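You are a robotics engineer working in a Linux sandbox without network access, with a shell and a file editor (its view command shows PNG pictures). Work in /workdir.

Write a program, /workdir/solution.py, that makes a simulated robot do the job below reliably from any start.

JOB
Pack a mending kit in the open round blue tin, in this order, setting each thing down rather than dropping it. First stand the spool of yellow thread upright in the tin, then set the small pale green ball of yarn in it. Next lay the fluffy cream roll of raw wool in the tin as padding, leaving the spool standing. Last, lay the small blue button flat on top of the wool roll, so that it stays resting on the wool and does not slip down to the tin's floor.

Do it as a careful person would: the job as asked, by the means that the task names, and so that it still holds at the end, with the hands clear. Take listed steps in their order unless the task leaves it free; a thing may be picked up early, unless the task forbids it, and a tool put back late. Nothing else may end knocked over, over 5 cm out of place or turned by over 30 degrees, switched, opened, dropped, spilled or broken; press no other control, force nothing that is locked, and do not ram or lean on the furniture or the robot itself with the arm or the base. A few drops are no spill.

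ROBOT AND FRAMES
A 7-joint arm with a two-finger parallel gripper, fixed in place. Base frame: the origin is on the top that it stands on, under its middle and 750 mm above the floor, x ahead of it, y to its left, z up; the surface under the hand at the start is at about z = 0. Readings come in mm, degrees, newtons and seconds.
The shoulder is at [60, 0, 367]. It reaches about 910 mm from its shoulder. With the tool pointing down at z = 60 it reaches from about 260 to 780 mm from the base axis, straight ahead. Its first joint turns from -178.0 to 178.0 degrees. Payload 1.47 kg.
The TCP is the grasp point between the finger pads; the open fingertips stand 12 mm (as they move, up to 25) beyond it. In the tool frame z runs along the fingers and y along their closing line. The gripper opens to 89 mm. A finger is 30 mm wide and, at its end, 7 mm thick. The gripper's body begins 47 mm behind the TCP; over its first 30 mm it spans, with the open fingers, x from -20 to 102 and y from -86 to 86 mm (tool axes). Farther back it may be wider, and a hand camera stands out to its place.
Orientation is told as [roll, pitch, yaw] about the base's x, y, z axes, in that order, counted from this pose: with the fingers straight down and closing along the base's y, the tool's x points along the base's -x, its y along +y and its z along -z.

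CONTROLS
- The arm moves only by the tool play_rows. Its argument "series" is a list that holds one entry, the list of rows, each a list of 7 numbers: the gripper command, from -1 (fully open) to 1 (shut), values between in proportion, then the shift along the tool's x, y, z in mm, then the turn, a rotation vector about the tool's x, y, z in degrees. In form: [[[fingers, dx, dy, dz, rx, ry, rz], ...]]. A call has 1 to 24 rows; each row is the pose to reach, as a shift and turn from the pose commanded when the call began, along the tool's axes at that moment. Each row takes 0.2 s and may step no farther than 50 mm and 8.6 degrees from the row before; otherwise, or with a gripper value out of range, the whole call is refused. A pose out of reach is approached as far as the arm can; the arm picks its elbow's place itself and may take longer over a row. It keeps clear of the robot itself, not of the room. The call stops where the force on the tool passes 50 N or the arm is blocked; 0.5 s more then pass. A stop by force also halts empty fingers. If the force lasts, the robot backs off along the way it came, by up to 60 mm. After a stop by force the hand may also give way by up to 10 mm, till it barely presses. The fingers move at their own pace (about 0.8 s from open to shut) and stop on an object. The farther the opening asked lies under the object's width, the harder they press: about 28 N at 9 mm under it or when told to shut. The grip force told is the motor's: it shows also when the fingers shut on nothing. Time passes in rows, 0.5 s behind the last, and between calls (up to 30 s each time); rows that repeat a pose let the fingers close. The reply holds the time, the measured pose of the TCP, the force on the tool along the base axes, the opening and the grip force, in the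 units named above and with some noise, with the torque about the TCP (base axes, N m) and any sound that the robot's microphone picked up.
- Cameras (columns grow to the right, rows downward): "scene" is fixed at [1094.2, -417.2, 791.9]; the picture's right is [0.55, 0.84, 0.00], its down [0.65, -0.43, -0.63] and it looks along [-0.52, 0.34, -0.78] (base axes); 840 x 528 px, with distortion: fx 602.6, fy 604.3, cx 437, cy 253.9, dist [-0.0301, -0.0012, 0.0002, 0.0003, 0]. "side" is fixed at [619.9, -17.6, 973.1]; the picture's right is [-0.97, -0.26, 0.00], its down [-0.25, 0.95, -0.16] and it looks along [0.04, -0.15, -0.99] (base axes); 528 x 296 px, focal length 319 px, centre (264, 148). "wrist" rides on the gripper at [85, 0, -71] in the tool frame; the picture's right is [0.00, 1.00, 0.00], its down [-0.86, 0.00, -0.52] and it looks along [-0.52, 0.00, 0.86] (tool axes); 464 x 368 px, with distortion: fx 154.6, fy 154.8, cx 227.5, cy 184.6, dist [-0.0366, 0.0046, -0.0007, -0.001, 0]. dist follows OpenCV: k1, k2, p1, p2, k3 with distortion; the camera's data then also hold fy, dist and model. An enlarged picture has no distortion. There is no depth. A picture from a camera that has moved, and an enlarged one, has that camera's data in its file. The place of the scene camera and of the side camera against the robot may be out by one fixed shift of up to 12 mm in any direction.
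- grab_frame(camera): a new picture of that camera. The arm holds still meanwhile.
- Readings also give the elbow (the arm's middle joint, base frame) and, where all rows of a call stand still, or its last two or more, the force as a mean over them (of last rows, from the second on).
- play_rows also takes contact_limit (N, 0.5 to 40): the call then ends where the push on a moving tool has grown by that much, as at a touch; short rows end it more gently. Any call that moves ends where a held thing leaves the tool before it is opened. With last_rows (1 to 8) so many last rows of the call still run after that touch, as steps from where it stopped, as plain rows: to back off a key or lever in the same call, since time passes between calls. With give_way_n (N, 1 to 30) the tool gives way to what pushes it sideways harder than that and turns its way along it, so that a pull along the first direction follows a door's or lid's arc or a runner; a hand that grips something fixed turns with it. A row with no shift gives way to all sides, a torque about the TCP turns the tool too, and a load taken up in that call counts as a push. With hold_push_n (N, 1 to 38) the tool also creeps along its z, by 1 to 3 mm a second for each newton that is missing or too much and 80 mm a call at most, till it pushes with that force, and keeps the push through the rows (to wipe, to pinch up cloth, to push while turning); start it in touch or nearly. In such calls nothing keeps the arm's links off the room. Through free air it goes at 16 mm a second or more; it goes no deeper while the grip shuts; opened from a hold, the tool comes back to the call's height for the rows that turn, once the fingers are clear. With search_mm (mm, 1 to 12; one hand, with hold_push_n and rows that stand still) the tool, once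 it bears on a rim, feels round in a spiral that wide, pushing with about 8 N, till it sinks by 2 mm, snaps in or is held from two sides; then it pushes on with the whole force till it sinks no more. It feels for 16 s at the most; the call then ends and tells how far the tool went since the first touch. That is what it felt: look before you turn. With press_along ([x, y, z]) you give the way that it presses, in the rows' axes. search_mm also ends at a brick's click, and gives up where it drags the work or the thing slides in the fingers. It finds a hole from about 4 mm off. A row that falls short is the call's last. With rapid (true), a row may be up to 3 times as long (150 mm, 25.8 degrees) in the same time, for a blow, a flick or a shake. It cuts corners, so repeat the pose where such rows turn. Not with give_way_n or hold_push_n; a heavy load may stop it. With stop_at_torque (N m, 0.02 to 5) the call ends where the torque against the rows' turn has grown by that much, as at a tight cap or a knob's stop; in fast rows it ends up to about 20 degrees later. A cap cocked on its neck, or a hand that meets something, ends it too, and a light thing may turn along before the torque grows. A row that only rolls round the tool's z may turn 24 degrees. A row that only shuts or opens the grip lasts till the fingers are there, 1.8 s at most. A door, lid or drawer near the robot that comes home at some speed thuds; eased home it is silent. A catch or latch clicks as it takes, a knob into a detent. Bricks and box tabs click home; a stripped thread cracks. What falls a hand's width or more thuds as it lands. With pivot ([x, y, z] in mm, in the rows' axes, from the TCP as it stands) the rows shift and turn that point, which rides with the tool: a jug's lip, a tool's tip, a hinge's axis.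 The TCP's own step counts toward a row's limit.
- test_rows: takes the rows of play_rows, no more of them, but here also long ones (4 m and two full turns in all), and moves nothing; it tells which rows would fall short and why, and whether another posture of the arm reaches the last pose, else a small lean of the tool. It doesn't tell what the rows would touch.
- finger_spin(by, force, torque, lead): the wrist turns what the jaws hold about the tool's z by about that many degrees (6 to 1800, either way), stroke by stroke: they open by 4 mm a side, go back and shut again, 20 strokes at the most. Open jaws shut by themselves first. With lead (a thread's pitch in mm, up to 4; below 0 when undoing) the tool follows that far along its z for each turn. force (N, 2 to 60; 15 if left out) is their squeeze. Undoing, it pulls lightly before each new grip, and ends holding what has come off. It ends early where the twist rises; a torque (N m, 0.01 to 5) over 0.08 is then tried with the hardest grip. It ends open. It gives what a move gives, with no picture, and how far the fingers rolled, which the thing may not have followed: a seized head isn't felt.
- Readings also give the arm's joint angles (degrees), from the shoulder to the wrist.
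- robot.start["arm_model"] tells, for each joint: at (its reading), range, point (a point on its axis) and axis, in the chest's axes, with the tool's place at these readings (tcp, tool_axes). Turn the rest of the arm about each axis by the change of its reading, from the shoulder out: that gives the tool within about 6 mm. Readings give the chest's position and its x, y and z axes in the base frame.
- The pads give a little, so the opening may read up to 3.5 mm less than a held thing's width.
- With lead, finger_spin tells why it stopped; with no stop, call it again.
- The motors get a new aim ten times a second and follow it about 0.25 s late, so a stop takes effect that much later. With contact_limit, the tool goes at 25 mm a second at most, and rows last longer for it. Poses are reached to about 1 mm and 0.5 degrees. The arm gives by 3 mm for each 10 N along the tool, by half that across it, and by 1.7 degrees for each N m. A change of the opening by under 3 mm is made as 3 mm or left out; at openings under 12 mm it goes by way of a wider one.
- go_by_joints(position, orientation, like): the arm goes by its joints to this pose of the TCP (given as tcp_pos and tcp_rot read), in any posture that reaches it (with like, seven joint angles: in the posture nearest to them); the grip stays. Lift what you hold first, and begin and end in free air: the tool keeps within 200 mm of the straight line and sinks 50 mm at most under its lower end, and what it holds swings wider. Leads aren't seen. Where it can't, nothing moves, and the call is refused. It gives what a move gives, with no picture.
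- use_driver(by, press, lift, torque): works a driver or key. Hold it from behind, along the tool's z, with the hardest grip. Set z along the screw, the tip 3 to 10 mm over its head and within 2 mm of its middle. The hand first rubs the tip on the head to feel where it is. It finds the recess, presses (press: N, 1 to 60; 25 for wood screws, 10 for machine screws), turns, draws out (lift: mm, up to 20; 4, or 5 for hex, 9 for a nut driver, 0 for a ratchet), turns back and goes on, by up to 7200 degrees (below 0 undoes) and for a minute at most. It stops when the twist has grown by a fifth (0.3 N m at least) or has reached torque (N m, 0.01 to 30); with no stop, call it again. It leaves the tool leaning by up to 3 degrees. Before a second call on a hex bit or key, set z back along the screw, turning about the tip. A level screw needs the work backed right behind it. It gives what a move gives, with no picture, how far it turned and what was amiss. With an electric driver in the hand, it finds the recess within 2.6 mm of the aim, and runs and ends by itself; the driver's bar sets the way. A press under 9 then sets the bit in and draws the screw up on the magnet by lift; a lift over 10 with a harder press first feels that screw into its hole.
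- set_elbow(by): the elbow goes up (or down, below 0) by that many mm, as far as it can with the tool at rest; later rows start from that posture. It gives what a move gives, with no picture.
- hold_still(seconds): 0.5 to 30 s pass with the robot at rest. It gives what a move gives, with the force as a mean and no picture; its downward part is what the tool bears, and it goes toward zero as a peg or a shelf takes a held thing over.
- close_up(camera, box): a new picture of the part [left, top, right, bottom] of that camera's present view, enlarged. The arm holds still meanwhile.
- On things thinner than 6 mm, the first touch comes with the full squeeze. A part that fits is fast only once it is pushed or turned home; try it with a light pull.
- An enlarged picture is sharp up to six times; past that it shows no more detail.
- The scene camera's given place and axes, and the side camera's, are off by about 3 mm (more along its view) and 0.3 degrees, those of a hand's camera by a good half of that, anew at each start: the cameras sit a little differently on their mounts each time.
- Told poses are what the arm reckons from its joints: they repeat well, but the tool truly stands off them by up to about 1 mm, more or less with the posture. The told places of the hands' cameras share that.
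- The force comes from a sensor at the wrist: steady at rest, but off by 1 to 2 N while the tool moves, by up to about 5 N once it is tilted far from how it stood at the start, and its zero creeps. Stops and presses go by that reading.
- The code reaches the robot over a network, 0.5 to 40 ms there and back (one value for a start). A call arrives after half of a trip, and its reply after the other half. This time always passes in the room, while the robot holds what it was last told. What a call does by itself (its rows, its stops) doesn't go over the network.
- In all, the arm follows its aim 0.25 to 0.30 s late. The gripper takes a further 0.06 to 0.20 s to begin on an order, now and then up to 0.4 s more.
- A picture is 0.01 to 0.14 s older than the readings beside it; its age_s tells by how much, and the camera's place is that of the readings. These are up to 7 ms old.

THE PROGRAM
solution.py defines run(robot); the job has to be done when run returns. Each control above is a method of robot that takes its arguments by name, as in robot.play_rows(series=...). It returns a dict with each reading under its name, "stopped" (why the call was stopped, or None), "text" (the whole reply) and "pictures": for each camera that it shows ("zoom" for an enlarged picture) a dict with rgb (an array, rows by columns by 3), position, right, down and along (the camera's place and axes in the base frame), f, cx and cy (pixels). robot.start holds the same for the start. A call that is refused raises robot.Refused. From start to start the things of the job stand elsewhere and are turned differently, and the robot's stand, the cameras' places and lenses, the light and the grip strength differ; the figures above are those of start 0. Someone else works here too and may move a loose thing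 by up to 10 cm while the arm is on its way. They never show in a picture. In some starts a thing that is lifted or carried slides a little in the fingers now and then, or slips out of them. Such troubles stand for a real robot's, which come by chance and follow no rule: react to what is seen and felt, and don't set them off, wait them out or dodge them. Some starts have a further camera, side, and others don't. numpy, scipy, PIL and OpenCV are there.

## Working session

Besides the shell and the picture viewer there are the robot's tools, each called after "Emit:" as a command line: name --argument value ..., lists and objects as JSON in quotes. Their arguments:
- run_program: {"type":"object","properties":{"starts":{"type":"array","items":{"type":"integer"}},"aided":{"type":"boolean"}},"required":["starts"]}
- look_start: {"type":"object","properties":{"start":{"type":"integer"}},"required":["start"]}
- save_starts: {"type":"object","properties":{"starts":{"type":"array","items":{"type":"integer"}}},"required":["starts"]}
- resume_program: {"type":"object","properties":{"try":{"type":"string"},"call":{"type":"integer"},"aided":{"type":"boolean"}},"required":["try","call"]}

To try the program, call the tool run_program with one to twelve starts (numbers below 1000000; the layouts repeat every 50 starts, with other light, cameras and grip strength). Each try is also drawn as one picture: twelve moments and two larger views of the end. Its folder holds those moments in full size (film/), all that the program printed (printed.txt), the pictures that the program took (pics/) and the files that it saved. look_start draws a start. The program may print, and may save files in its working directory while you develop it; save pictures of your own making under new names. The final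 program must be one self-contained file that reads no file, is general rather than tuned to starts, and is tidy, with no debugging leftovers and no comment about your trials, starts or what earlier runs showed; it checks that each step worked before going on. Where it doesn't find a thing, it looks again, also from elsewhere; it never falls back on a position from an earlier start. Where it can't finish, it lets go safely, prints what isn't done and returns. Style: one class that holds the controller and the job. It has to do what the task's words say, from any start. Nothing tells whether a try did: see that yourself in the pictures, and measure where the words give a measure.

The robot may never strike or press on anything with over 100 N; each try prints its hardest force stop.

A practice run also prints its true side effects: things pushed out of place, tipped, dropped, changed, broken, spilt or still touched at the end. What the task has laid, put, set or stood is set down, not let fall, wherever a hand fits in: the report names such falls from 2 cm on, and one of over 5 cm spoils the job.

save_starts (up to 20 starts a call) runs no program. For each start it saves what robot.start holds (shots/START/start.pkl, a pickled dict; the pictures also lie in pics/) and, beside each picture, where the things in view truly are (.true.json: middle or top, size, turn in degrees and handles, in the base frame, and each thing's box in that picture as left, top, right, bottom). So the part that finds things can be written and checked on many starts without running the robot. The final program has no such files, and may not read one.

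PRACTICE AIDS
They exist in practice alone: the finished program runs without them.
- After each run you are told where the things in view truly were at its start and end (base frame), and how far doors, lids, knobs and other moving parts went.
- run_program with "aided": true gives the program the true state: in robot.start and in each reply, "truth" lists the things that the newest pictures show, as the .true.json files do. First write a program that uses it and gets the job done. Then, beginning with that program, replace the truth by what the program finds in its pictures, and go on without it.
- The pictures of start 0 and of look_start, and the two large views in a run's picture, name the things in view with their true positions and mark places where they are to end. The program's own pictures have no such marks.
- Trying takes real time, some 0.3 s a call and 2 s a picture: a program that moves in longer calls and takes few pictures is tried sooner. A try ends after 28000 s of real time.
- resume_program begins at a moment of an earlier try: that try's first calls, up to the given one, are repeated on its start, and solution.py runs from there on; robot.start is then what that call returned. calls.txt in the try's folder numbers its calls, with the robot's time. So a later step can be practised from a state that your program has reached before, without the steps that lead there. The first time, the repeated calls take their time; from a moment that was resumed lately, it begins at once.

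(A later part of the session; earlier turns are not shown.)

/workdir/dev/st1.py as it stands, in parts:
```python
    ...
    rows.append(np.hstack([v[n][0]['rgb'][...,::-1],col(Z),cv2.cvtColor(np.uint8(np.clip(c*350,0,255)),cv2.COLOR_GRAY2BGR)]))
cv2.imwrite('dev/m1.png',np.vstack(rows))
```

```bash
cd /workdir; python3 - <<'E'
import pickle
for n in range(0,40,2):
    s=pickle.load(open(f'shots/{n}/start.pkl','rb')); print(n,s['joint angles'],s['elbow'],s['pictures']['wrist']['f'],s['pictures']['wrist']['rgb'].shape)
E
cat > dev/base.py <<'E'
import numpy as np, pickle
from scipy.spatial.transform import Rotation as Rot
R0=np.diag([-1.,1.,-1.])
def rot_of(rpy): return Rot.from_euler('xyz',rpy,degrees=True).as_matrix()@R0
def rpy_of(R): return Rot.from_matrix(R@R0.T).as_euler('xyz',degrees=True)
def unit(az): return np.array([np.cos(np.radians(az)),np.sin(np.radians(az)),0])
azof=lambda p: np.degrees(np.arctan2(p[1],p[0]-60))
def axes(yaw,lean):
    """yaw: side of the camera; lean: horizontal vector (deg) toward which the fingers point"""
    return Rot.from_rotvec([lean[1],-lean[0],0],degrees=True).as_matrix()@Rot.from_euler('z',yaw+180,degrees=True).as_matrix()@R0
def split(R):
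    z=R[:,2]; t=np.degrees(np.arccos(np.clip(-z[2],-1,1))); lean=z[:2]/max(np.hypot(*z[:2]),1e-9)*t
    x=Rot.from_rotvec([-lean[1],lean[0],0],degrees=True).apply(R[:,0])
    return np.degrees(np.arctan2(x[1],x[0])),lean
class B:
    def __init__(s,robot):
        s.r=robot; s.last=robot.start; s.sync(); s.g=-1.
    def sync(s): s.p=np.array(s.last['tcp_pos'],float); s.R=rot_of(s.last['tcp_rot'])
    def move(s,p,R=None,g=None,step=45,rest=0,**kw):
        R=s.R if R is None else R; g=s.g if g is None else g; s.g=g; p=np.asarray(p,float)
        y0,l0=split(s.R); y1,l1=split(R); dy=(y1-y0+180)%360-180
        j7=s.last['joint angles'][6]+azof(p)-azof(s.p)
        dy=min((dy-360,dy,dy+360),key=lambda d:abs(j7-d)+.5*abs(d))
        n=max(1,int(np.ceil(max(np.linalg.norm(p-s.p)/step,(abs(dy)+np.linalg.norm(l1-l0))/8))))
        path=[(s.p+(p-s.p)*k/n,axes(y0+dy*k/n,l0+(l1-l0)*k/n)) for k in range(1,n+1)]; path+=path[-1:]*rest
        for i in range(0,len(path),20):
            rows=[[float(v) for v in (g,*s.R.T@(q-s.p),*Rot.from_matrix(s.R.T@Q).as_rotvec(degrees=True))] for q,Q in path[i:i+20]]
            o=s.last=s.r.play_rows(series=[rows],**kw)
            if o['stopped']: s.sync(); return o
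            s.p,s.R=path[i:i+20][-1]
        return o
    def test(s,p,R):
        d=s.R.T@(np.asarray(p,float)-s.p); rv=Rot.from_matrix(s.R.T@R).as_rotvec(degrees=True)
        return s.r.test_rows(series=[[[s.g,*map(float,d),*map(float,rv)]]])
E
cat dev/base.py > solution.py; cat >> solution.py <<'E'
def run(robot):
    b=B(robot); out={'start':robot.start}
    T={}
    def note(o):
        for t in o.get('truth',[]):
            T[(t['name'],tuple(t['centre']))]=t
    note(robot.start)
    first={}
    for t in robot.start['truth']: first.setdefault(t['name'],t)
    tin=np.array(first['bobbin tin']['centre'],float)
    def pose(c,az):
        R=axes(az,31.2*unit(az)); return np.array(c)-R@[85,0,-71],R
    def shot(box=(98,0,365,215)):
        o=robot.close_up(camera='wrist',box=list(box)); note(o); return o['pictures']['zoom']
    b.move([*b.p[:2],360])
    az=azof(tin); p,R=pose([*(tin[:2]-150*unit(az)[:2]),450],az)
    o=b.move(p,R)
    print(o['time_s'],o['joint angles'],o['tcp_pos'],p,o['elbow'])
    o=robot.set_elbow(by=300); print(o['time_s'],o['joint angles'],o['tcp_pos'],o['elbow'])
    sweeps=[]
    for a,l in ((-150,0),(-150,-200),(30,-180),(60,0),(-60,200)):
        c=tin+a*unit(az)+l*unit(az+90); c[2]=420
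        o=b.move(*pose(c,azof(c)),rest=3); print(o['time_s'],o['joint angles']); sweeps.append(shot())
    out['sweeps']=sweeps
    for name in ('thread spool','small green yarn ball','roll of raw wool','button'):
        t=np.array(first[name]['centre'],float); az=azof(t); c=t-110*unit(az); c[2]=340; pics=[]
        for d in (0*unit(az),30*unit(az+90),30*unit(az)):
            o=b.move(*pose(c+d,az),rest=3); pics.append(shot()); print(np.round(o['tcp_pos']-b.p,1),np.round(pics[-1]['position']-c-d,1))
        print(name,o['time_s'],o['joint angles']); out[name]=pics
    out['truth']=list(T.values()); out['first']=first
    pickle.dump(out,open('views.pkl','wb'))
E
```

```text
0 [-89.3, 42.1, 102.2, 132.9, -45.7, 66.3, -140.6] [114.0, -188.1, 592.1] 154.6 (368, 464, 3)
2 [90.1, -31.9, -69.2, 132.1, -33.2, 64.5, -140.0] [108.9, -139.1, 626.1] 154.6 (368, 464, 3)
4 [42.1, -23.0, 3.6, 151.7, 1.9, 51.4, -135.6] [9.1, -42.0, 657.0] 154.6 (368, 464, 3)
6 [81.3, -28.1, -57.7, 141.8, -28.3, 57.5, -137.1] [86.9, -119.1, 639.1] 154.6 (368, 464, 3)
8 [62.5, 1.3, 7.4, 114.5, -0.2, 64.2, -110.0] [80.9, 55.2, 659.3] 154.6 (368, 464, 3)
10 [79.9, -34.7, -72.1, 133.3, -37.1, 64.1, -150.3] [81.8, -160.0, 617.0] 154.6 (368, 464, 3)
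12 [63.9, 0.0, 6.6, 129.1, 0.0, 50.9, -109.6] [77.8, 49.9, 660.0] 154.6 (368, 464, 3)
14 [87.2, 60.4, -113.7, 124.9, 52.7, 90.2, 135.8] [119.9, 242.0, 530.0] 154.6 (368, 464, 3)
16 [24.7, 5.5, 13.0, 117.7, -1.5, 57.0, -141.6] [127.1, 44.1, 654.0] 154.6 (368, 464, 3)
18 [7.7, 5.0, 20.0, 119.2, -2.1, 56.1, -151.1] [131.9, 28.0, 655.1] 154.6 (368, 464, 3)
20 [81.6, 8.2, 5.9, 110.9, -1.0, 61.0, -92.1] [68.0, 93.1, 649.8] 154.6 (368, 464, 3)
22 [52.2, 2.8, 6.2, 114.9, -0.3, 62.3, -121.4] [95.9, 55.7, 657.2] 154.6 (368, 464, 3)
24 [36.0, -4.7, 5.3, 133.9, 0.5, 50.8, -139.0] [80.0, 20.1, 663.1] 154.6 (368, 464, 3)
26 [57.5, -17.1, 7.3, 135.8, 2.3, 61.1, -116.6] [35.2, -27.0, 662.1] 154.6 (368, 464, 3)
28 [-84.0, -48.9, 57.2, 131.8, 39.5, 82.2, 135.0] [83.1, 205.1, 580.8] 154.6 (368, 464, 3)
30 [40.4, -16.2, 6.6, 134.5, 2.0, 61.6, -134.3] [32.1, -15.9, 663.0] 154.6 (368, 464, 3)
32 [61.4, -29.8, -34.1, 144.8, -18.4, 61.8, -140.2] [34.1, -109.0, 643.0] 154.6 (368, 464, 3)
34 [76.7, -11.8, 5.8, 127.4, 1.3, 64.4, -98.2] [53.0, -7.0, 665.0] 154.6 (368, 464, 3)
36 [9.4, 7.3, 24.2, 120.2, -3.7, 53.2, -144.3] [139.9, 35.1, 652.1] 154.6 (368, 464, 3)
38 [-95.8, -52.3, 68.8, 127.5, 48.2, 81.6, 132.6] [131.0, 214.1, 561.1] 154.6 (368, 464, 3)
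```

Emit:
run_program --starts '[10]' --aided true

```text
start 10: the program ran to its end; ended at 39 s after 38 calls; force stops 0; side effects: none; picture: runs/006_start10/film.png
truly, at the start (base frame, mm): thread spool middle [722.0, 472.0, 22.0], turned 63.0 degrees; bobbin tin middle [470.0, 430.0, 43.0], turned 0.0 degrees; small green yarn ball middle [322.0, 649.0, 14.0]; roll of raw wool middle [657.0, 319.0, 11.0], turned 20.0 degrees; button middle [457.0, 298.0, 2.0], turned 140.0 degrees; wide shed stick middle [435.0, 195.0, 4.0], turned 0.0 degrees; waxing sponge middle [520.0, 290.0, 14.0]; sanding block middle [370.0, 290.0, 15.0], turned 4.0 degrees
truly, at the end (base frame, mm): thread spool middle [722.0, 472.0, 22.0], turned 63.0 degrees; bobbin tin middle [470.0, 430.0, 43.0], turned 0.0 degrees; small green yarn ball middle [322.0, 649.0, 14.0]; roll of raw wool middle [657.0, 319.0, 11.0], turned 20.0 degrees; button middle [457.0, 298.0, 2.0], turned 140.0 degrees; sanding block middle [370.0, 290.0, 15.0], turned 4.0 degrees; wide shed stick middle [435.0, 195.0, 4.0], turned 0.0 degrees; waxing sponge middle [520.0, 290.0, 14.0]; warp thread middle [128.0, 425.0, 23.0]; warp thread middle [123.0, 426.0, 23.0]; warp thread middle [117.0, 428.0, 23.0]; warp thread middle [113.0, 429.0, 23.0]; warp thread middle [107.0, 430.0, 23.0]; warp thread middle [102.0, 432.0, 23.0]; warp thread middle [96.0, 433.0, 23.0]; warp thread middle [92.0, 434.0, 23.0]
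truly, parts that move: licker-in roller turns from 0 (shut) to 360 (open) degrees: 0 at the start, 0 to 0 on the way, 0 at the end; drum carder crank turns from 0 (shut) to 360 (open) degrees: 0 at the start, 0 to 0 on the way, 0 at the end
6.4 [49.7, -32.3, -3.7, 155.9, -4.6, 25.3, 3.5] [342.6, 295.0, 345.0] [341.69702286 295.43834105 345.23684173] [-10.0, -88.0, 643.0]
7.3 [49.8, -32.3, -3.8, 155.9, -4.6, 25.3, 3.4] [342.5, 295.0, 345.2] [-10.0, -88.0, 643.0]
8.7 [49.4, -29.0, -3.6, 159.0, -4.8, 18.9, 3.6]
10.9 [31.3, -19.4, -10.3, 151.5, -9.1, 16.5, 6.5]
12.9 [37.2, 11.1, -7.0, 118.2, 3.6, 19.9, -2.7]
14.9 [45.8, 11.9, 0.5, 117.1, -0.3, 20.0, 0.3]
17.1 [54.3, -3.1, 12.7, 135.8, 1.1, 15.8, -0.7]
[ 0.3 -0.2  0.1] [ 0.8 -0.5 -0.8]
[ 0.4 -0.1  0.2] [ 0.7 -0.6 -0.7]
[-0.2 -0.4 -0. ] [ 0.3 -0.5 -0.7]
thread spool 22.7 [39.7, 32.6, -4.4, 100.8, 6.6, 15.5, -4.6]
[ 0.7  0.3 -0. ] [ 1.1  0.4 -0.8]
[ 0.7  0.6 -0.2] [ 1.3  0.9 -1.1]
[0.3 0.3 0.3] [ 0.8  0.6 -0.9]
small green yarn ball 28.5 [63.3, 14.9, 4.0, 128.5, -6.2, 5.7, 5.0]
[ 0.6 -0.3  0.6] [ 0.9 -0.4 -0.1]
[ 0.4 -0.5  0.6] [ 0.9 -0.5 -0.2]
[ 0.4 -0.2  0.6] [ 1.  -0.1 -0.1]
roll of raw wool 34.3 [38.1, 11.5, -8.7, 133.6, 10.0, 3.9, -8.0]
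[ 0.4 -0.4  0.4] [ 0.6 -0.8 -0.3]
[0.8 0.1 0.2] [ 0.8 -0.5 -0.5]
[ 0.6 -0.2  0.7] [ 1.2 -0.5 -0.2]
button 39.4 [37.5, -21.2, -1.9, 169.8, -4.1, 0.1, 2.9]
```

```bash
cd /workdir; python3 dev/st2.py runs/006_start10/views.pkl
```

```text
thread spool [-17.5  24.4   0.1] [-0.0003  0.      0.    ] age 0.038 0.048 flow [-0.01  0.13] [0.2 0.2]
thread spool [24.  17.5  0.1] [0.0002 0.0001 0.    ] age 0.038 0.026 flow [-0.1   0.06] [0.27 0.3 ]
small green yarn ball [-27.6  11.7  -0.3] [ 0.0003 -0.0003  0.    ] age 0.027 0.038 flow [ 0.71 -0.42] [0.93 0.34]
small green yarn ball [11.  28.  -0.1] [0.0003 0.0001 0.    ] age 0.027 0.038 flow [0.15 0.04] [0.46 0.24]
roll of raw wool [-14.2  26.3  -0.1] [-0.0003  0.0002  0.    ] age 0.026 0.037 flow [0.21 0.09] [0.13 0.23]
roll of raw wool [26.5 14.4  0. ] [-0.0002  0.0008  0.    ] age 0.026 0.028 flow [-0.09 -0.12] [0.16 0.26]
button [-17.8  24.3  -0.2] [0.0001 0.0001 0.    ] age 0.039 0.026 flow [ 0.12 -0.12] [0.17 0.19]
button [24.6 18.3  0.1] [-0.0026  0.0002  0.    ] age 0.039 0.037 flow [ 0.01 -0.02] [0.16 0.2 ]
```

```bash
cd /workdir; cat > dev/st3.py <<'E'
import sys,pickle,cv2,numpy as np,time
def K(p): return np.array([[p['f'],0,p['cx']],[0,p['f'],p['cy']],[0,0,1.]])
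def A(p): return np.array([p['right'],p['down'],p['along']])
def plane_H(p,z):
    M=K(p)@A(p); return np.column_stack([M[:,0],M[:,1],M@(np.array([0,0,z])-p['position'])])
def pair(ref,o,bs=3,top=235):
    h,w=ref['rgb'].shape[:2]; H=ref['position'][2]
    M=plane_H(o,0)@np.linalg.inv(plane_H(ref,0))
    tone=lambda im:np.uint8(255*(im/255.)**.6)
    a=tone(ref['rgb']); b=cv2.warpPerspective(tone(o['rgb']),M,(w,h),flags=cv2.INTER_CUBIC|cv2.WARP_INVERSE_MAP)
    base=A(ref)[:2]@(o['position']-ref['position']); ax=int(abs(base[1])>abs(base[0])); B=base[ax]
    def turn(im):
        im=im.swapaxes(0,1) if ax else im
        return np.ascontiguousarray(im if B>0 else im[:,::-1])
    def back(im):
        im=im if B>0 else im[:,::-1]
        return im.swapaxes(0,1) if ax else im
    fB=ref['f']*abs(B); n=int((fB/(H-top)-fB/H+4)/16+1)*16
    m=cv2.StereoSGBM_create(-4,n,bs,P1=8*bs*bs*3//2,P2=32*bs*bs*3,disp12MaxDiff=1,preFilterCap=31,uniquenessRatio=8,speckleWindowSize=60,speckleRange=1,mode=cv2.STEREO_SGBM_MODE_HH)
    pad=lambda im:cv2.copyMakeBorder(im,0,0,n,8,cv2.BORDER_CONSTANT)
    d=m.compute(pad(turn(a)),pad(turn(b)))[:,n:-8].astype('f4')/16; d[d<-4]=np.nan
    d=back(d)
    return H-fB/(d+fB/H)
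if __name__=='__main__':
  v=pickle.load(open(sys.argv[1],'rb')); rows=[]
  def col(Z):
    c=cv2.applyColorMap(np.uint8(np.clip(np.sqrt(np.clip(np.nan_to_num(Z)+4,0,None)/230)*255,0,255)),cv2.COLORMAP_TURBO); c[np.isnan(Z)]=0; return c
  for n in ('thread spool','small green yarn ball','button'):
    t=time.time(); Z1=pair(v[n][0],v[n][1]); Z2=pair(v[n][0],v[n][2]); print(time.time()-t)
    Z=np.where(abs(Z1-Z2)<10,(Z1+Z2)/2,np.nan)
    rows.append(np.hstack([v[n][0]['rgb'][...,::-1],col(Z1),col(Z2),col(Z)]))
  cv2.imwrite('dev/m1.png',np.vstack(rows))
E
python3 dev/st3.py runs/006_start10/views.pkl
```

```text
0.28113603591918945
0.24451851844787598
0.21616125106811523
```

View /workdir/dev/m1.png

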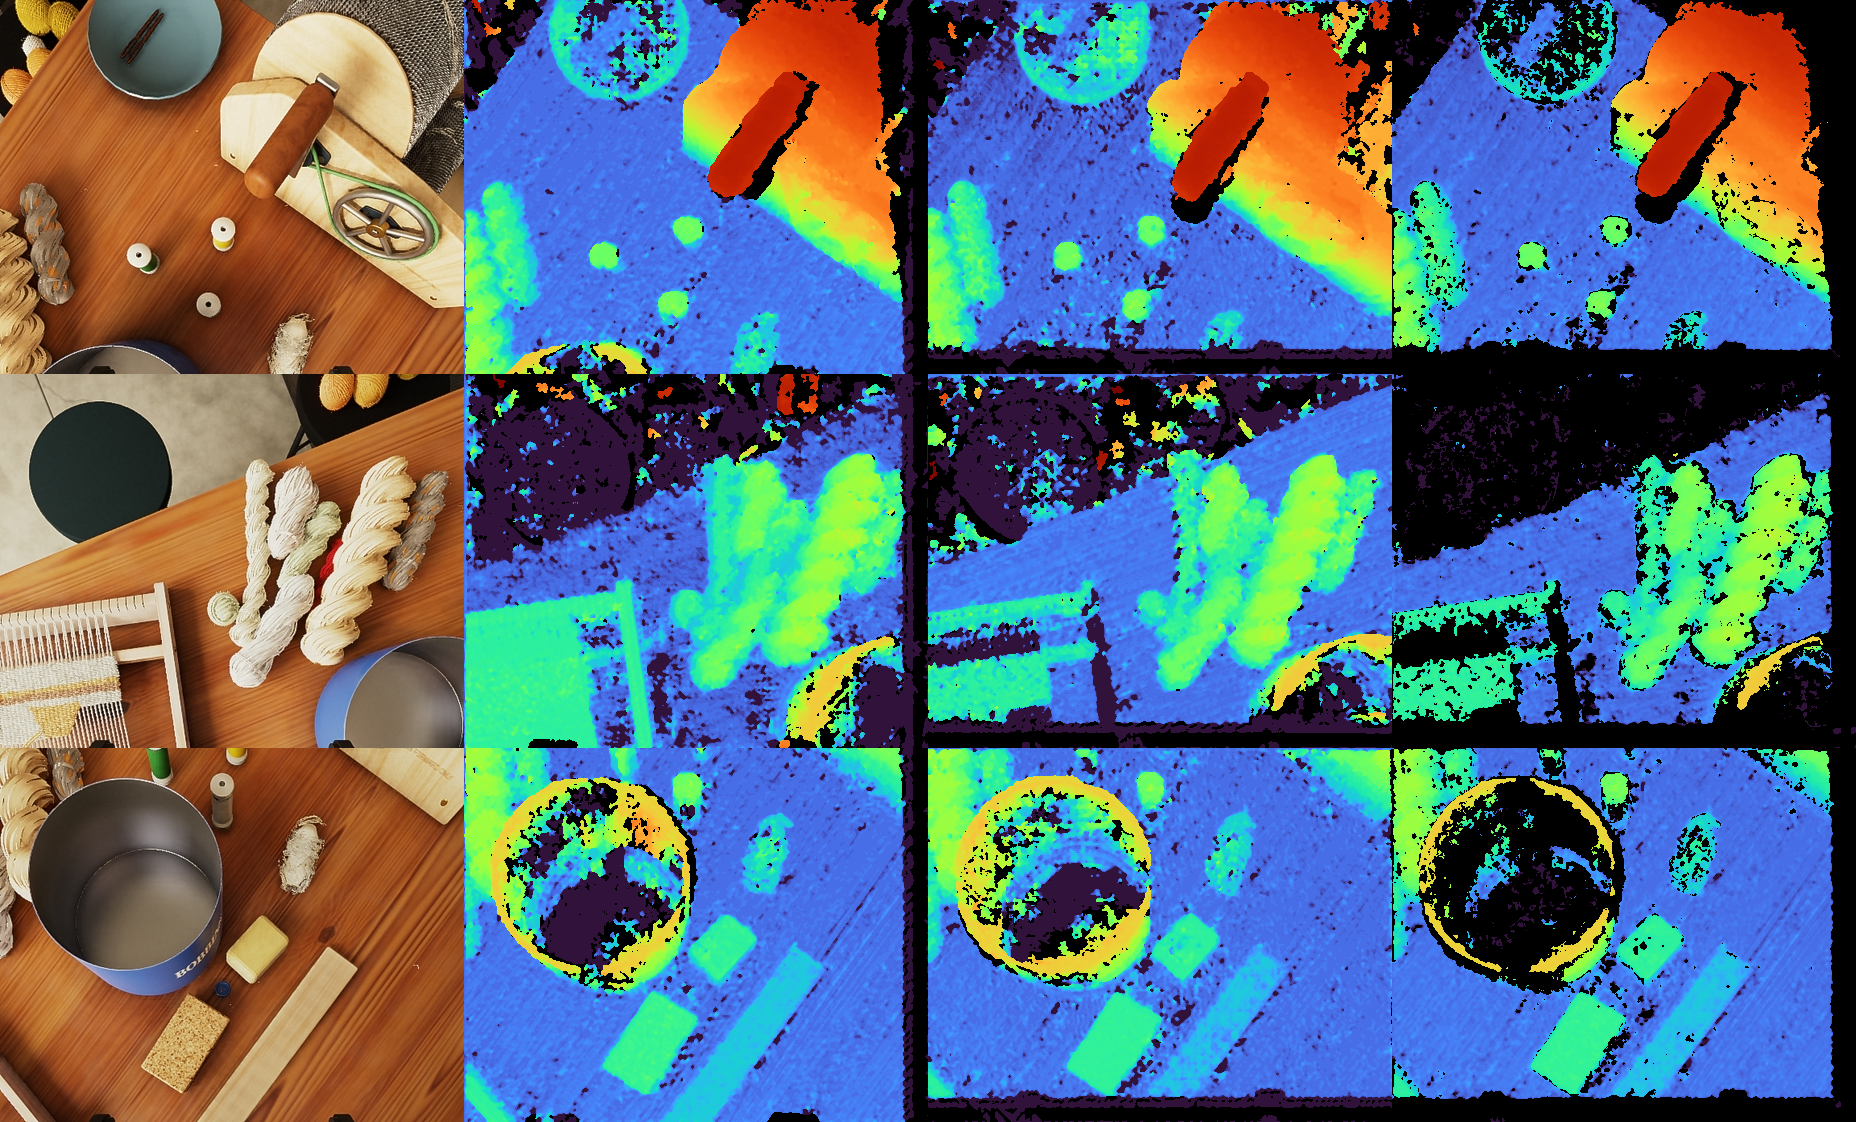

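```bash
cd /workdir; cat > dev/core.py <<'E'
import cv2
import numpy as np
from scipy.spatial.transform import Rotation

UP = np.array([0.0, 0.0, 1.0])
DOWN_AXES = np.diag([-1.0, 1.0, -1.0])
LENS = np.array([85.0, 0.0, -71.0])
SHOULDER = np.array([60.0, 0.0, 367.0])
ARM_LENGTH, WRIST_BACK, WRIST_SIDE = 648.0, 246.8, 76.0
TIN_RADIUS, TIN_HEIGHT, TIN_FLOOR = 98.0, 85.0, 1.0


class Core:
    def __init__(self, robot):
        self.robot = robot
        self.state = robot.start
        self.grip = -1.0
        self.tin = None

    @staticmethod
    def unit(degrees):
        return np.array([np.cos(np.radians(degrees)), np.sin(np.radians(degrees)), 0.0])

    @staticmethod
    def bearing(point):
        return np.degrees(np.arctan2(point[1] - SHOULDER[1], point[0] - SHOULDER[0]))

    @staticmethod
    def axes(yaw, lean):
        level = Rotation.from_euler("z", yaw + 180, degrees=True)
        return (Rotation.from_rotvec([lean[1], -lean[0], 0], degrees=True) * level).as_matrix() @ DOWN_AXES

    @staticmethod
    def yaw_and_lean(axes):
        along = axes[:, 2]
        lean = along[:2] / max(np.hypot(*along[:2]), 1e-9) * np.degrees(np.arccos(np.clip(-along[2], -1, 1)))
        side = Rotation.from_rotvec([-lean[1], lean[0], 0], degrees=True).apply(axes[:, 0])
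        return np.degrees(np.arctan2(side[1], side[0])), lean

    def pose(self):
        turn = Rotation.from_euler("xyz", self.state["tcp_rot"], degrees=True)
        return np.array(self.state["tcp_pos"], float), turn.as_matrix() @ DOWN_AXES

    def play(self, path, **options):
        start, axes = self.pose()
        rows = [[self.grip, *axes.T @ (p - start), *Rotation.from_matrix(axes.T @ a).as_rotvec(degrees=True)] for p, a in path]
        self.state = self.robot.play_rows(series=[np.array(rows).tolist()], **options)
        return not self.state["stopped"]

    def move(self, target, axes=None, step=40.0, rest=0, **options):
        start, now = self.pose()
        yaw, lean = self.yaw_and_lean(now)
        end_yaw, end_lean = self.yaw_and_lean(now if axes is None else axes)
        roll = self.state["joint angles"][6] + self.bearing(target) - self.bearing(start)
        turn = (end_yaw - yaw + 180) % 360 - 180
        turn = min((turn - 360, turn, turn + 360), key=lambda t: abs(roll - t) + 0.5 * abs(t))
        count = int(max(np.linalg.norm(target - start) / step, (abs(turn) + np.linalg.norm(end_lean - lean)) / 7)) + 1
        shares = np.r_[np.linspace(0, 1, count + 1)[1:], np.ones(rest)]
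        path = [(start + s * (target - start), self.axes(yaw + s * turn, lean + s * (end_lean - lean))) for s in shares]
        return all(self.play(path[k:k + 24], **options) for k in range(0, len(path), 24))

    def fingers(self, gap):
        self.grip = float(np.clip(1 - gap / 44.4, -1, 1))
        self.play([self.pose()] * 4)
        return self.state["finger_gap"]

    @staticmethod
    def tip(gap):
        return np.sqrt(55.0 ** 2 - (gap / 2 - 8.9) ** 2) - 30

    @classmethod
    def hand(cls, gap):
        """Rounded boxes (middle, half size, radius) that cover one half of the hand."""
        side, tip = gap / 2, cls.tip(gap)
        hinge, knuckle = np.array([side + 11, tip - 46]), np.array([44.5 + 0.44 * gap, -41 - 0.27 * gap])
        parts = [[0, side + 3.5, tip - 19, 15, 3.5, 19, 0], [0, side + 9.5, tip - 27, 8, 3.5, 19, 0],
                 [0, side + 6, tip - 56, 8, 5, 10, 6], [0, knuckle[0] - 10, knuckle[1] - 16, 2, 5, 16, 5],
                 [0, 0, -70, 16, 41, 14, 10], [0, 0, -115, 17, 33, 25, 18], [0, 0, -205, 0, 0, 45, 44],
                 [-43, 0, -105, 12, 19, 25, 0], [91, 0, -81, 6, 2, 6, 11],
                 [72, 0, -95, 0, 0, 0, 11], [55, 0, -107, 0, 0, 0, 11], [40, 0, -118, 0, 0, 0, 11]]
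        parts += [[0, *(hinge + s * (knuckle - hinge)), 2, 2, 2, 5] for s in (0.25, 0.5, 0.75)]
        return np.array(parts, np.float32)

    @staticmethod
    def wrist(point, axes):
        back = point - WRIST_BACK * axes[:, 2]
        out = back - SHOULDER
        out -= (out @ axes[:, 2]) * axes[:, 2]
        return back - WRIST_SIDE * out / np.linalg.norm(out)

    @classmethod
    def spare_reach(cls, point, axes):
        return ARM_LENGTH - np.linalg.norm(cls.wrist(point, axes) - SHOULDER)

    @classmethod
    def clearance(cls, point, axes, parts, cloud):
        local = ((cloud - point) @ axes).astype(np.float32).T
        local[1] = np.abs(local[1])
        near = local[:, (local[0] > -75) & (local[0] < 128) & (local[1] < 105) & (local[2] < 65)]
        least = min(20.0, np.linalg.norm(cloud - cls.wrist(point, axes), axis=1).min() - 55)
        if near.size:
            out = np.abs(near[None] - parts[:, :3, None]) - parts[:, 3:6, None]
            gaps = np.sqrt((np.maximum(out, 0) ** 2).sum(1)) + np.minimum(out.max(1), 0) - parts[:, 6:]
            least = min(least, gaps.min())
        return float(least)

    # ---- pictures
    @staticmethod
    def plane_map(picture, height):
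        lens = np.array([[picture["f"], 0, picture["cx"]], [0, picture["f"], picture["cy"]], [0, 0, 1]])
        camera = lens @ np.array([picture["right"], picture["down"], picture["along"]])
        return np.column_stack([camera[:, :2], camera @ (height * UP - picture["position"])])

    @classmethod
    def heights(cls, first, second, top=235.0):
        rows, columns = first["rgb"].shape[:2]
        warp = cls.plane_map(second, 0) @ np.linalg.inv(cls.plane_map(first, 0))
        pair = [first["rgb"], cv2.warpPerspective(second["rgb"], warp, (columns, rows), flags=cv2.INTER_CUBIC | cv2.WARP_INVERSE_MAP)]
        base = np.array([first["right"], first["down"]]) @ (second["position"] - first["position"])
        quarters = int(np.round(np.arctan2(base[1], base[0]) / (np.pi / 2)))
        depth, scale = first["position"][2], first["f"] * np.linalg.norm(base)
        span = int((scale / (depth - top) - scale / depth + 6) / 16 + 1) * 16
        pair = [cv2.copyMakeBorder(np.uint8(255 * (np.rot90(p, quarters) / 255) ** 0.6), 0, 0, span, 8, cv2.BORDER_CONSTANT) for p in pair]
        matcher = cv2.StereoSGBM_create(-6, span, 3, P1=108, P2=864, disp12MaxDiff=1, preFilterCap=31, uniquenessRatio=8,
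                                        speckleWindowSize=60, speckleRange=1, mode=cv2.STEREO_SGBM_MODE_HH)
        shift = np.rot90(matcher.compute(*pair)[:, span:-8], -quarters) / 16.0
        return np.where(shift >= -6, depth - scale / (shift + scale / depth), np.nan)

    @staticmethod
    def points_of(picture, columns, rows, heights):
        rays = (np.multiply.outer((columns - picture["cx"]) / picture["f"], picture["right"])
                + np.multiply.outer((rows - picture["cy"]) / picture["f"], picture["down"]) + picture["along"])
        return picture["position"] + rays * ((heights - picture["position"][2]) / rays[..., 2])[..., None]

    @classmethod
    def cloud_of(cls, pictures, top=235.0):
        one, other = (cls.heights(pictures[0], p, top) for p in pictures[1:])
        height = (one + other) / 2
        solid = np.uint8((np.abs(one - other) < 10) & (height > 6))
        solid = cv2.morphologyEx(solid, cv2.MORPH_OPEN, np.ones((3, 3)))
        rows, columns = np.nonzero(solid)
        return cls.points_of(pictures[0], columns, rows, height[rows, columns])

    @staticmethod
    def thinned(cloud, cell):
        _, index, counts = np.unique(np.floor(cloud / cell).astype(int), axis=0, return_inverse=True, return_counts=True)
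        return np.column_stack([np.bincount(index.ravel(), c) for c in cloud.T]) / counts[:, None]

    @staticmethod
    def ring(centre, radius, levels, spacing=4.0):
        angles = np.linspace(0, 2 * np.pi, int(2 * np.pi * radius / spacing) + 1, endpoint=False)
        return np.array([[centre[0] + radius * np.cos(a), centre[1] + radius * np.sin(a), z] for a in angles for z in levels])

    def photo(self, box):
        return self.robot.close_up(camera="wrist", box=[int(b) for b in box])["pictures"]["zoom"]

    def view_pose(self, lens, yaw):
        axes = self.axes(yaw, 31.2 * self.unit(yaw))
        return lens - axes @ LENS, axes
E
cat dev/core.py > solution.py; cat >> solution.py <<'E'

import pickle
def run(robot):
    s=Core(robot); first={}
    for t in robot.start['truth']: first.setdefault(t['name'],t)
    def say(tag):
        o=s.state; print(tag,o['time_s'],o['tcp_pos'],o['tcp_rot'],'F',o['force'],'gap',o['finger_gap'],o['grip_force'],o['stopped'])
    pics=[]
    def truth(name,box=(132,120,332,280)):
        o=robot.close_up(camera='wrist',box=list(box)); pics.append(o['pictures']['zoom'])
        for t in o['truth']:
            if t['name']==name: print('   ',{k:v for k,v in t.items() if k not in('box','corners')}); return t
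    C=lambda n:np.array(first[n]['centre'],float)
    tin=C('bobbin tin')*[1,1,0]; az=s.bearing(tin); u=s.unit(az); v=s.unit(az+90)
    s.move(s.pose()[0]*[1,1,0]+340*UP)
    def pick(name,P,yaw,tilt,c,gap,back,shut=0):
        R=s.axes(yaw,tilt*s.unit(yaw)); p=P-R@c; h=p+12*UP-back*R[:,2]; s.grip=1-gap/44.4
        s.move(h*[1,1,0]+260*UP,R); s.move(h,rest=2); truth(name); s.move(p+12*UP,R,step=15,rest=1); 
        s.move(p,R,step=1.5,rest=2,contact_limit=3); say('at '+name); truth(name); s.fingers(shut); say('shut'); 
        s.move(s.pose()[0]+12*UP,step=4,rest=2); say('lifted'); truth(name); s.move(h,step=20); s.move(h*[1,1,0]+200*UP); say('up'); truth(name)
    def put(name,P,yaw,tilt,c,gap):
        R=s.axes(yaw,tilt*s.unit(yaw)); p=P-R@c
        s.move(p*[1,1,0]+200*UP,R,rest=1); truth(name,(0,0,464,368)); s.move(p+12*UP,R,step=20,rest=2); say('over'); truth(name)
        s.move(p-5*UP,R,step=1,contact_limit=2); say('touch'); print('   aimed',p.round(1)); truth(name); s.fingers(gap); say('open'); truth(name)
        s.move(s.pose()[0]+40*UP,step=8); s.move(p*[1,1,0]+200*UP,rest=2); truth(name,(0,0,464,368))
    n='thread spool'; P=C(n); P[2]=41; yaw=s.bearing(P)+8; c=np.array([5,0,4.])
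    pick(n,P,yaw,36,c,44,140); put(n,tin+60*s.unit(az+80)+42*UP,az+80,36,c,42)
    n='small green yarn ball'; P=C(n); c=np.array([0,0,14.])
    pick(n,P,140,0,c,46,80); put(n,tin+45*s.unit(az-110)+15*UP,az+70,0,c,44)
    n='roll of raw wool'; P=C(n); yaw=first[n]['yaw']; c=np.array([0,0,15.])
    pick(n,P,yaw,0,c,62,80); put(n,tin+25*u+12*UP,az+150,0,c,56)
    w=truth(n,(0,0,464,368)); W=np.array(w['centre'],float)
    n='button'; P=C(n); P[2]=.6; yaw=s.bearing(P); c=np.array([-13.5,0,25.]); 
    pick(n,P+.9*UP,yaw,30,c,34,80); W[2]=24; put(n,W,az,30,c,32)
    robot.hold_still(seconds=3); truth(n,(0,0,464,368))
    pickle.dump(pics,open('pics.pkl','wb'))
E
```

```text
(no output)
```

Emit:
run_program --starts '[9]' --aided true

```text
start 9: the program ran to its end; ended at 132 s after 98 calls; force stops 0; side effects: none; picture: runs/007_start9/film.png
truly, at the start (base frame, mm): thread spool middle [665.0, 487.0, 22.0], turned -58.0 degrees; bobbin tin middle [420.0, 430.0, 43.0], turned 0.0 degrees; small green yarn ball middle [272.0, 649.0, 14.0]; roll of raw wool middle [590.0, 152.0, 11.0], turned 70.0 degrees; button middle [590.0, 339.0, 2.0], turned -20.0 degrees; sanding block middle [320.0, 290.0, 15.0], turned 4.0 degrees; wide shed stick middle [385.0, 195.0, 4.0], turned 0.0 degrees; waxing sponge middle [470.0, 290.0, 14.0]; warp thread middle [78.0, 425.0, 23.0]; warp thread middle [73.0, 426.0, 23.0]; warp thread middle [67.0, 428.0, 23.0]; warp thread middle [63.0, 429.0, 23.0]; warp thread middle [57.0, 430.0, 23.0]; warp thread middle [52.0, 432.0, 23.0]; warp thread middle [46.0, 433.0, 23.0]; warp thread middle [42.0, 434.0, 23.0]
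truly, at the end (base frame, mm): thread spool middle [382.0, 475.0, 26.0], turned 26.0 degrees; bobbin tin middle [420.0, 430.0, 43.0], turned 0.0 degrees; small green yarn ball middle [443.0, 388.0, 18.0]; roll of raw wool middle [436.0, 449.0, 15.0], turned -160.0 degrees; button middle [436.0, 449.0, 27.0], turned -2.0 degrees; thread spool middle [590.0, 435.0, 22.0], turned 0.0 degrees; waxing sponge middle [470.0, 290.0, 14.0]; thread spool middle [590.0, 535.0, 22.0], turned 80.0 degrees; thick straw skein middle [444.0, 633.0, 27.0]; white skein middle [318.0, 597.0, 19.0]; sanding block middle [320.0, 290.0, 15.0], turned 4.0 degrees; small red skein middle [413.0, 639.0, 8.0]; grey and orange skein middle [534.0, 649.0, 17.0]; pale green skein middle [410.0, 687.0, 16.0]; wide shed stick middle [385.0, 195.0, 4.0], turned 0.0 degrees; thin cream skein middle [337.0, 699.0, 13.0]
truly, parts that move: drum carder crank turns from 0 (shut) to 360 (open) degrees: 0 at the start, 0 to 0 on the way, 0 at the end; licker-in roller turns from 0 (shut) to 360 (open) degrees: 0 at the start, 0 to 0 on the way, 0 at the end
: -160.0, 'tilt': 0, 'foot_top_z': [4.0, 25.0]}
    {'name': 'roll of raw wool', 'centre': [436.0, 449.0, 15.0], 'size': [84.0, 39.0, 21.0], 'yaw': -160.0, 'tilt': 0, 'foot_top_z': [4.0, 25.0]}
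    {'name': 'roll of raw wool', 'centre': [436.0, 449.0, 15.0], 'size': [84.0, 39.0, 21.0], 'yaw': -160.0, 'tilt': 0, 'foot_top_z': [4.0, 25.0]}
    {'name': 'button', 'centre': [590.0, 339.0, 2.0], 'size': [22.0, 21.0, 4.0], 'yaw': -20.0, 'tilt': 0, 'foot_top_z': [0.0, 4.0]}
at button 109.8 [589.4, 338.3, 29.6] [-0.4, 30.1, -147.5] F [-0.2, 0.1, -0.2] gap 34.0 0.0 None
    {'name': 'button', 'centre': [590.0, 339.0, 2.0], 'size': [22.0, 21.0, 4.0], 'yaw': -20.0, 'tilt': 0, 'foot_top_z': [0.0, 4.0]}
shut 111.6 [589.4, 338.3, 29.7] [-0.4, 30.1, -147.5] F [-0.2, 0.1, -0.1] gap 21.6 24.3 None
lifted 113.3 [589.6, 338.0, 42.1] [-0.4, 30.1, -147.5] F [-0.1, 0.3, 0.0] gap 21.6 23.5 None
    {'name': 'button', 'centre': [591.0, 339.0, 14.0], 'size': [22.0, 21.0, 4.0], 'yaw': -20.0, 'tilt': 0, 'foot_top_z': [12.0, 16.0]}
up 115.8 [555.3, 316.9, 200.0] [-0.4, 30.0, -147.5] F [-0.4, 0.5, 0.1] gap 21.6 24.3 None
    {'name': 'button', 'centre': [556.0, 317.0, 172.0], 'size': [22.0, 21.0, 4.0], 'yaw': -20.0, 'tilt': 0, 'foot_top_z': [170.0, 174.0]}
    {'name': 'button', 'centre': [437.0, 450.0, 172.0], 'size': [22.0, 21.0, 4.0], 'yaw': -3.0, 'tilt': 1, 'foot_top_z': [170.0, 174.0]}
over 120.1 [435.5, 448.4, 64.1] [0.2, 29.9, -129.9] F [0.0, 0.0, -0.2] gap 21.6 23.8 None
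    {'name': 'button', 'centre': [436.0, 449.0, 36.0], 'size': [22.0, 21.0, 4.0], 'yaw': -2.0, 'tilt': 1, 'foot_top_z': [34.0, 38.0]}
touch 123.3 [435.5, 448.8, 54.5] [0.2, 29.9, -129.9] F [-0.1, 0.3, 0.9] gap 21.6 24.6 stopped in row 13: the force on the tool changed by as much as was asked; the commanded pose now lies on the row's line, as far along as the tool got
   aimed [435.5 448.4  52.4]
    {'name': 'button', 'centre': [436.0, 449.0, 27.0], 'size': [22.0, 21.0, 4.0], 'yaw': -2.0, 'tilt': 1, 'foot_top_z': [25.0, 29.0]}
open 125.0 [435.4, 448.6, 54.3] [0.2, 29.9, -129.9] F [-0.4, 0.1, -0.1] gap 31.6 0.1 None
    {'name': 'button', 'centre': [436.0, 449.0, 27.0], 'size': [22.0, 21.0, 4.0], 'yaw': -2.0, 'tilt': 0, 'foot_top_z': [25.0, 29.0]}
    {'name': 'button', 'centre': [436.0, 449.0, 27.0], 'size': [22.0, 21.0, 4.0], 'yaw': -2.0, 'tilt': 0, 'foot_top_z': [25.0, 29.0]}
    {'name': 'button', 'centre': [436.0, 449.0, 27.0], 'size': [22.0, 21.0, 4.0], 'yaw': -2.0, 'tilt': 0, 'foot_top_z': [25.0, 29.0]}
```

```bash
cd /workdir; sed -e "s/'size': \[[^]]*\], //; s/'name': //; s/: the force on the tool.*//" runs/007_start9/printed.txt | cut -c1-140 | head -56; python3 - <<'E'
import pickle,cv2,numpy as np
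p=pickle.load(open('/workdir/runs/007_start9/pics.pkl','rb')); print(len(p))
idx=[0,2,4,8,9,10,17,18,20,26,27,29,33,35,37]
ims=[cv2.resize(p[i]['rgb'],None,fx=.8,fy=.8,interpolation=cv2.INTER_AREA) for i in idx]
cv2.imwrite('/workdir/dev/m1.png',np.vstack([np.hstack(ims[i:i+5]) for i in (0,5,10)])[...,::-1])
E
```

```text
    {'thread spool', 'centre': [665.0, 487.0, 22.0], 'yaw': -58.0, 'tilt': 0, 'foot_top_z': [0.0, 43.0]}
at thread spool 14.1 [660.8, 483.1, 40.9] [0.3, 36.2, -132.8] F [-0.2, 0.2, 0.2] gap 43.9 0.1 None
    {'thread spool', 'centre': [665.0, 487.0, 22.0], 'yaw': -58.0, 'tilt': 0, 'foot_top_z': [0.0, 43.0]}
shut 15.9 [660.9, 483.1, 41.1] [0.3, 36.2, -132.8] F [0.2, 0.1, 0.8] gap 27.6 24.2 None
lifted 17.6 [660.6, 482.8, 52.9] [0.3, 36.2, -132.8] F [-0.2, 0.1, -0.2] gap 27.6 23.7 None
    {'thread spool', 'centre': [665.0, 487.0, 33.0], 'yaw': -58.0, 'tilt': 0, 'foot_top_z': [12.0, 55.0]}
up 20.7 [604.8, 422.1, 201.0] [0.0, 36.3, -133.0] F [-0.3, 0.1, 0.1] gap 27.6 23.9 None
    {'thread spool', 'centre': [609.0, 426.0, 181.0], 'yaw': -58.0, 'tilt': 1, 'foot_top_z': [160.0, 203.0]}
    {'thread spool', 'centre': [382.0, 476.0, 180.0], 'yaw': 25.0, 'tilt': 1, 'foot_top_z': [158.0, 202.0]}
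over 27.8 [385.6, 470.3, 54.2] [0.3, 35.8, -49.4] F [-0.5, 0.0, 0.1] gap 27.6 23.4 None
    {'thread spool', 'centre': [382.0, 474.0, 34.0], 'yaw': 26.0, 'tilt': 1, 'foot_top_z': [13.0, 56.0]}
touch 30.7 [386.2, 471.0, 45.4] [0.4, 35.8, -49.4] F [0.0, 0.5, 0.3] gap 27.6 24.4 stopped in row 12
   aimed [385.5 471.   42.3]
    {'thread spool', 'centre': [382.0, 475.0, 26.0], 'yaw': 26.0, 'tilt': 0, 'foot_top_z': [4.0, 47.0]}
open 32.5 [385.5, 470.9, 45.3] [0.0, 36.1, -49.7] F [-0.1, 0.1, -0.2] gap 42.0 0.0 None
    {'thread spool', 'centre': [382.0, 475.0, 26.0], 'yaw': 26.0, 'tilt': 0, 'foot_top_z': [4.0, 47.0]}
    {'thread spool', 'centre': [382.0, 475.0, 26.0], 'yaw': 26.0, 'tilt': 0, 'foot_top_z': [4.0, 47.0]}
    {'small green yarn ball', 'centre': [272.0, 649.0, 14.0], 'top_z': 29.0}
at small green yarn ball 45.7 [272.0, 649.3, 28.1] [-0.1, 0.0, -39.7] F [0.0, -0.2, -0.1] gap 46.0 0.1 None
    {'small green yarn ball', 'centre': [272.0, 649.0, 14.0], 'top_z': 29.0}
shut 47.5 [271.9, 649.3, 28.6] [-0.1, 0.0, -39.7] F [-0.2, -0.2, 1.7] gap 24.4 23.8 None
lifted 49.2 [272.0, 648.6, 39.8] [-0.1, 0.0, -39.7] F [0.1, 0.5, -0.2] gap 24.4 24.3 None
    {'small green yarn ball', 'centre': [272.0, 648.0, 24.0], 'top_z': 40.0}
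up 52.5 [272.3, 649.7, 199.3] [0.1, 0.0, -39.7] F [0.4, 0.7, 0.2] gap 24.4 24.1 None
    {'small green yarn ball', 'centre': [272.0, 649.0, 184.0], 'top_z': 199.0}
    {'small green yarn ball', 'centre': [442.0, 390.0, 185.0], 'top_z': 200.0}
over 58.2 [441.7, 391.1, 41.7] [0.0, 0.0, -60.0] F [0.1, 0.2, -0.2] gap 24.4 24.0 None
    {'small green yarn ball', 'centre': [441.0, 390.0, 26.0], 'top_z': 42.0}
touch 61.2 [442.8, 391.7, 32.8] [0.0, -0.1, -60.0] F [0.0, -0.1, 1.5] gap 24.4 24.4 stopped in row 12
   aimed [442.5 391.1  29. ]
    {'small green yarn ball', 'centre': [442.0, 391.0, 18.0], 'top_z': 33.0}
open 62.9 [442.5, 391.4, 32.4] [0.0, 0.0, -60.0] F [0.1, -0.1, -0.1] gap 43.6 0.0 None
    {'small green yarn ball', 'centre': [442.0, 391.0, 18.0], 'top_z': 33.0}
    {'small green yarn ball', 'centre': [442.0, 391.0, 18.0], 'top_z': 33.0}
    {'roll of raw wool', 'centre': [590.0, 152.0, 11.0], 'yaw': 70.0, 'tilt': 0, 'foot_top_z': [0.0, 21.0]}
at roll of raw wool 74.9 [589.9, 151.9, 26.5] [0.0, 0.0, -109.9] F [0.0, 0.3, 0.1] gap 61.6 0.0 None
    {'roll of raw wool', 'centre': [590.0, 152.0, 11.0], 'yaw': 70.0, 'tilt': 0, 'foot_top_z': [0.0, 21.0]}
shut 76.7 [589.9, 151.9, 26.5] [0.0, 0.0, -109.9] F [0.3, 0.2, 0.0] gap 38.4 24.2 None
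lifted 78.4 [589.4, 151.6, 38.3] [0.0, 0.0, -109.9] F [0.2, 0.2, -0.1] gap 38.4 23.7 None
    {'roll of raw wool', 'centre': [589.0, 152.0, 23.0], 'yaw': 70.0, 'tilt': 1, 'foot_top_z': [12.0, 33.0]}
up 80.9 [590.1, 152.3, 199.7] [-0.1, -0.1, -109.9] F [0.1, -0.2, -0.4] gap 38.4 23.0 None
    {'roll of raw wool', 'centre': [590.0, 152.0, 184.0], 'yaw': 70.0, 'tilt': 1, 'foot_top_z': [174.0, 195.0]}
    {'roll of raw wool', 'centre': [437.0, 449.0, 186.0], 'yaw': -160.0, 'tilt': 1, 'foot_top_z': [175.0, 197.0]}
over 88.3 [436.5, 449.8, 39.2] [0.1, -0.3, 19.9] F [0.1, 0.1, -0.2] gap 38.4 24.6 None
    {'roll of raw wool', 'centre': [436.0, 449.0, 23.0], 'yaw': -160.0, 'tilt': 1, 'foot_top_z': [12.0, 34.0]}
touch 91.1 [436.6, 449.4, 30.4] [0.1, -0.3, 19.9] F [0.0, 0.4, 0.3] gap 38.4 24.1 stopped in row 11
   aimed [436.  449.2  27. ]
    {'roll of raw wool', 'centre': [437.0, 449.0, 15.0], 'yaw': -160.0, 'tilt': 1, 'foot_top_z': [4.0, 26.0]}
open 92.8 [436.5, 449.0, 30.3] [-0.4, -0.1, 19.9] F [0.4, 0.1, -0.1] gap 55.9 0.1 None
    {'roll of raw wool', 'centre': [436.0, 449.0, 15.0], 'yaw': -160.0, 'tilt': 0, 'foot_top_z': [4.0, 25.0]}
    {'roll of raw wool', 'centre': [436.0, 449.0, 15.0], 'yaw': -160.0, 'tilt': 0, 'foot_top_z': [4.0, 25.0]}
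    {'roll of raw wool', 'centre': [436.0, 449.0, 15.0], 'yaw': -160.0, 'tilt': 0, 'foot_top_z': [4.0, 25.0]}
    {'button', 'centre': [590.0, 339.0, 2.0], 'yaw': -20.0, 'tilt': 0, 'foot_top_z': [0.0, 4.0]}
at button 109.8 [589.4, 338.3, 29.6] [-0.4, 30.1, -147.5] F [-0.2, 0.1, -0.2] gap 34.0 0.0 None
    {'button', 'centre': [590.0, 339.0, 2.0], 'yaw': -20.0, 'tilt': 0, 'foot_top_z': [0.0, 4.0]}
shut 111.6 [589.4, 338.3, 29.7] [-0.4, 30.1, -147.5] F [-0.2, 0.1, -0.1] gap 21.6 24.3 None
38
```

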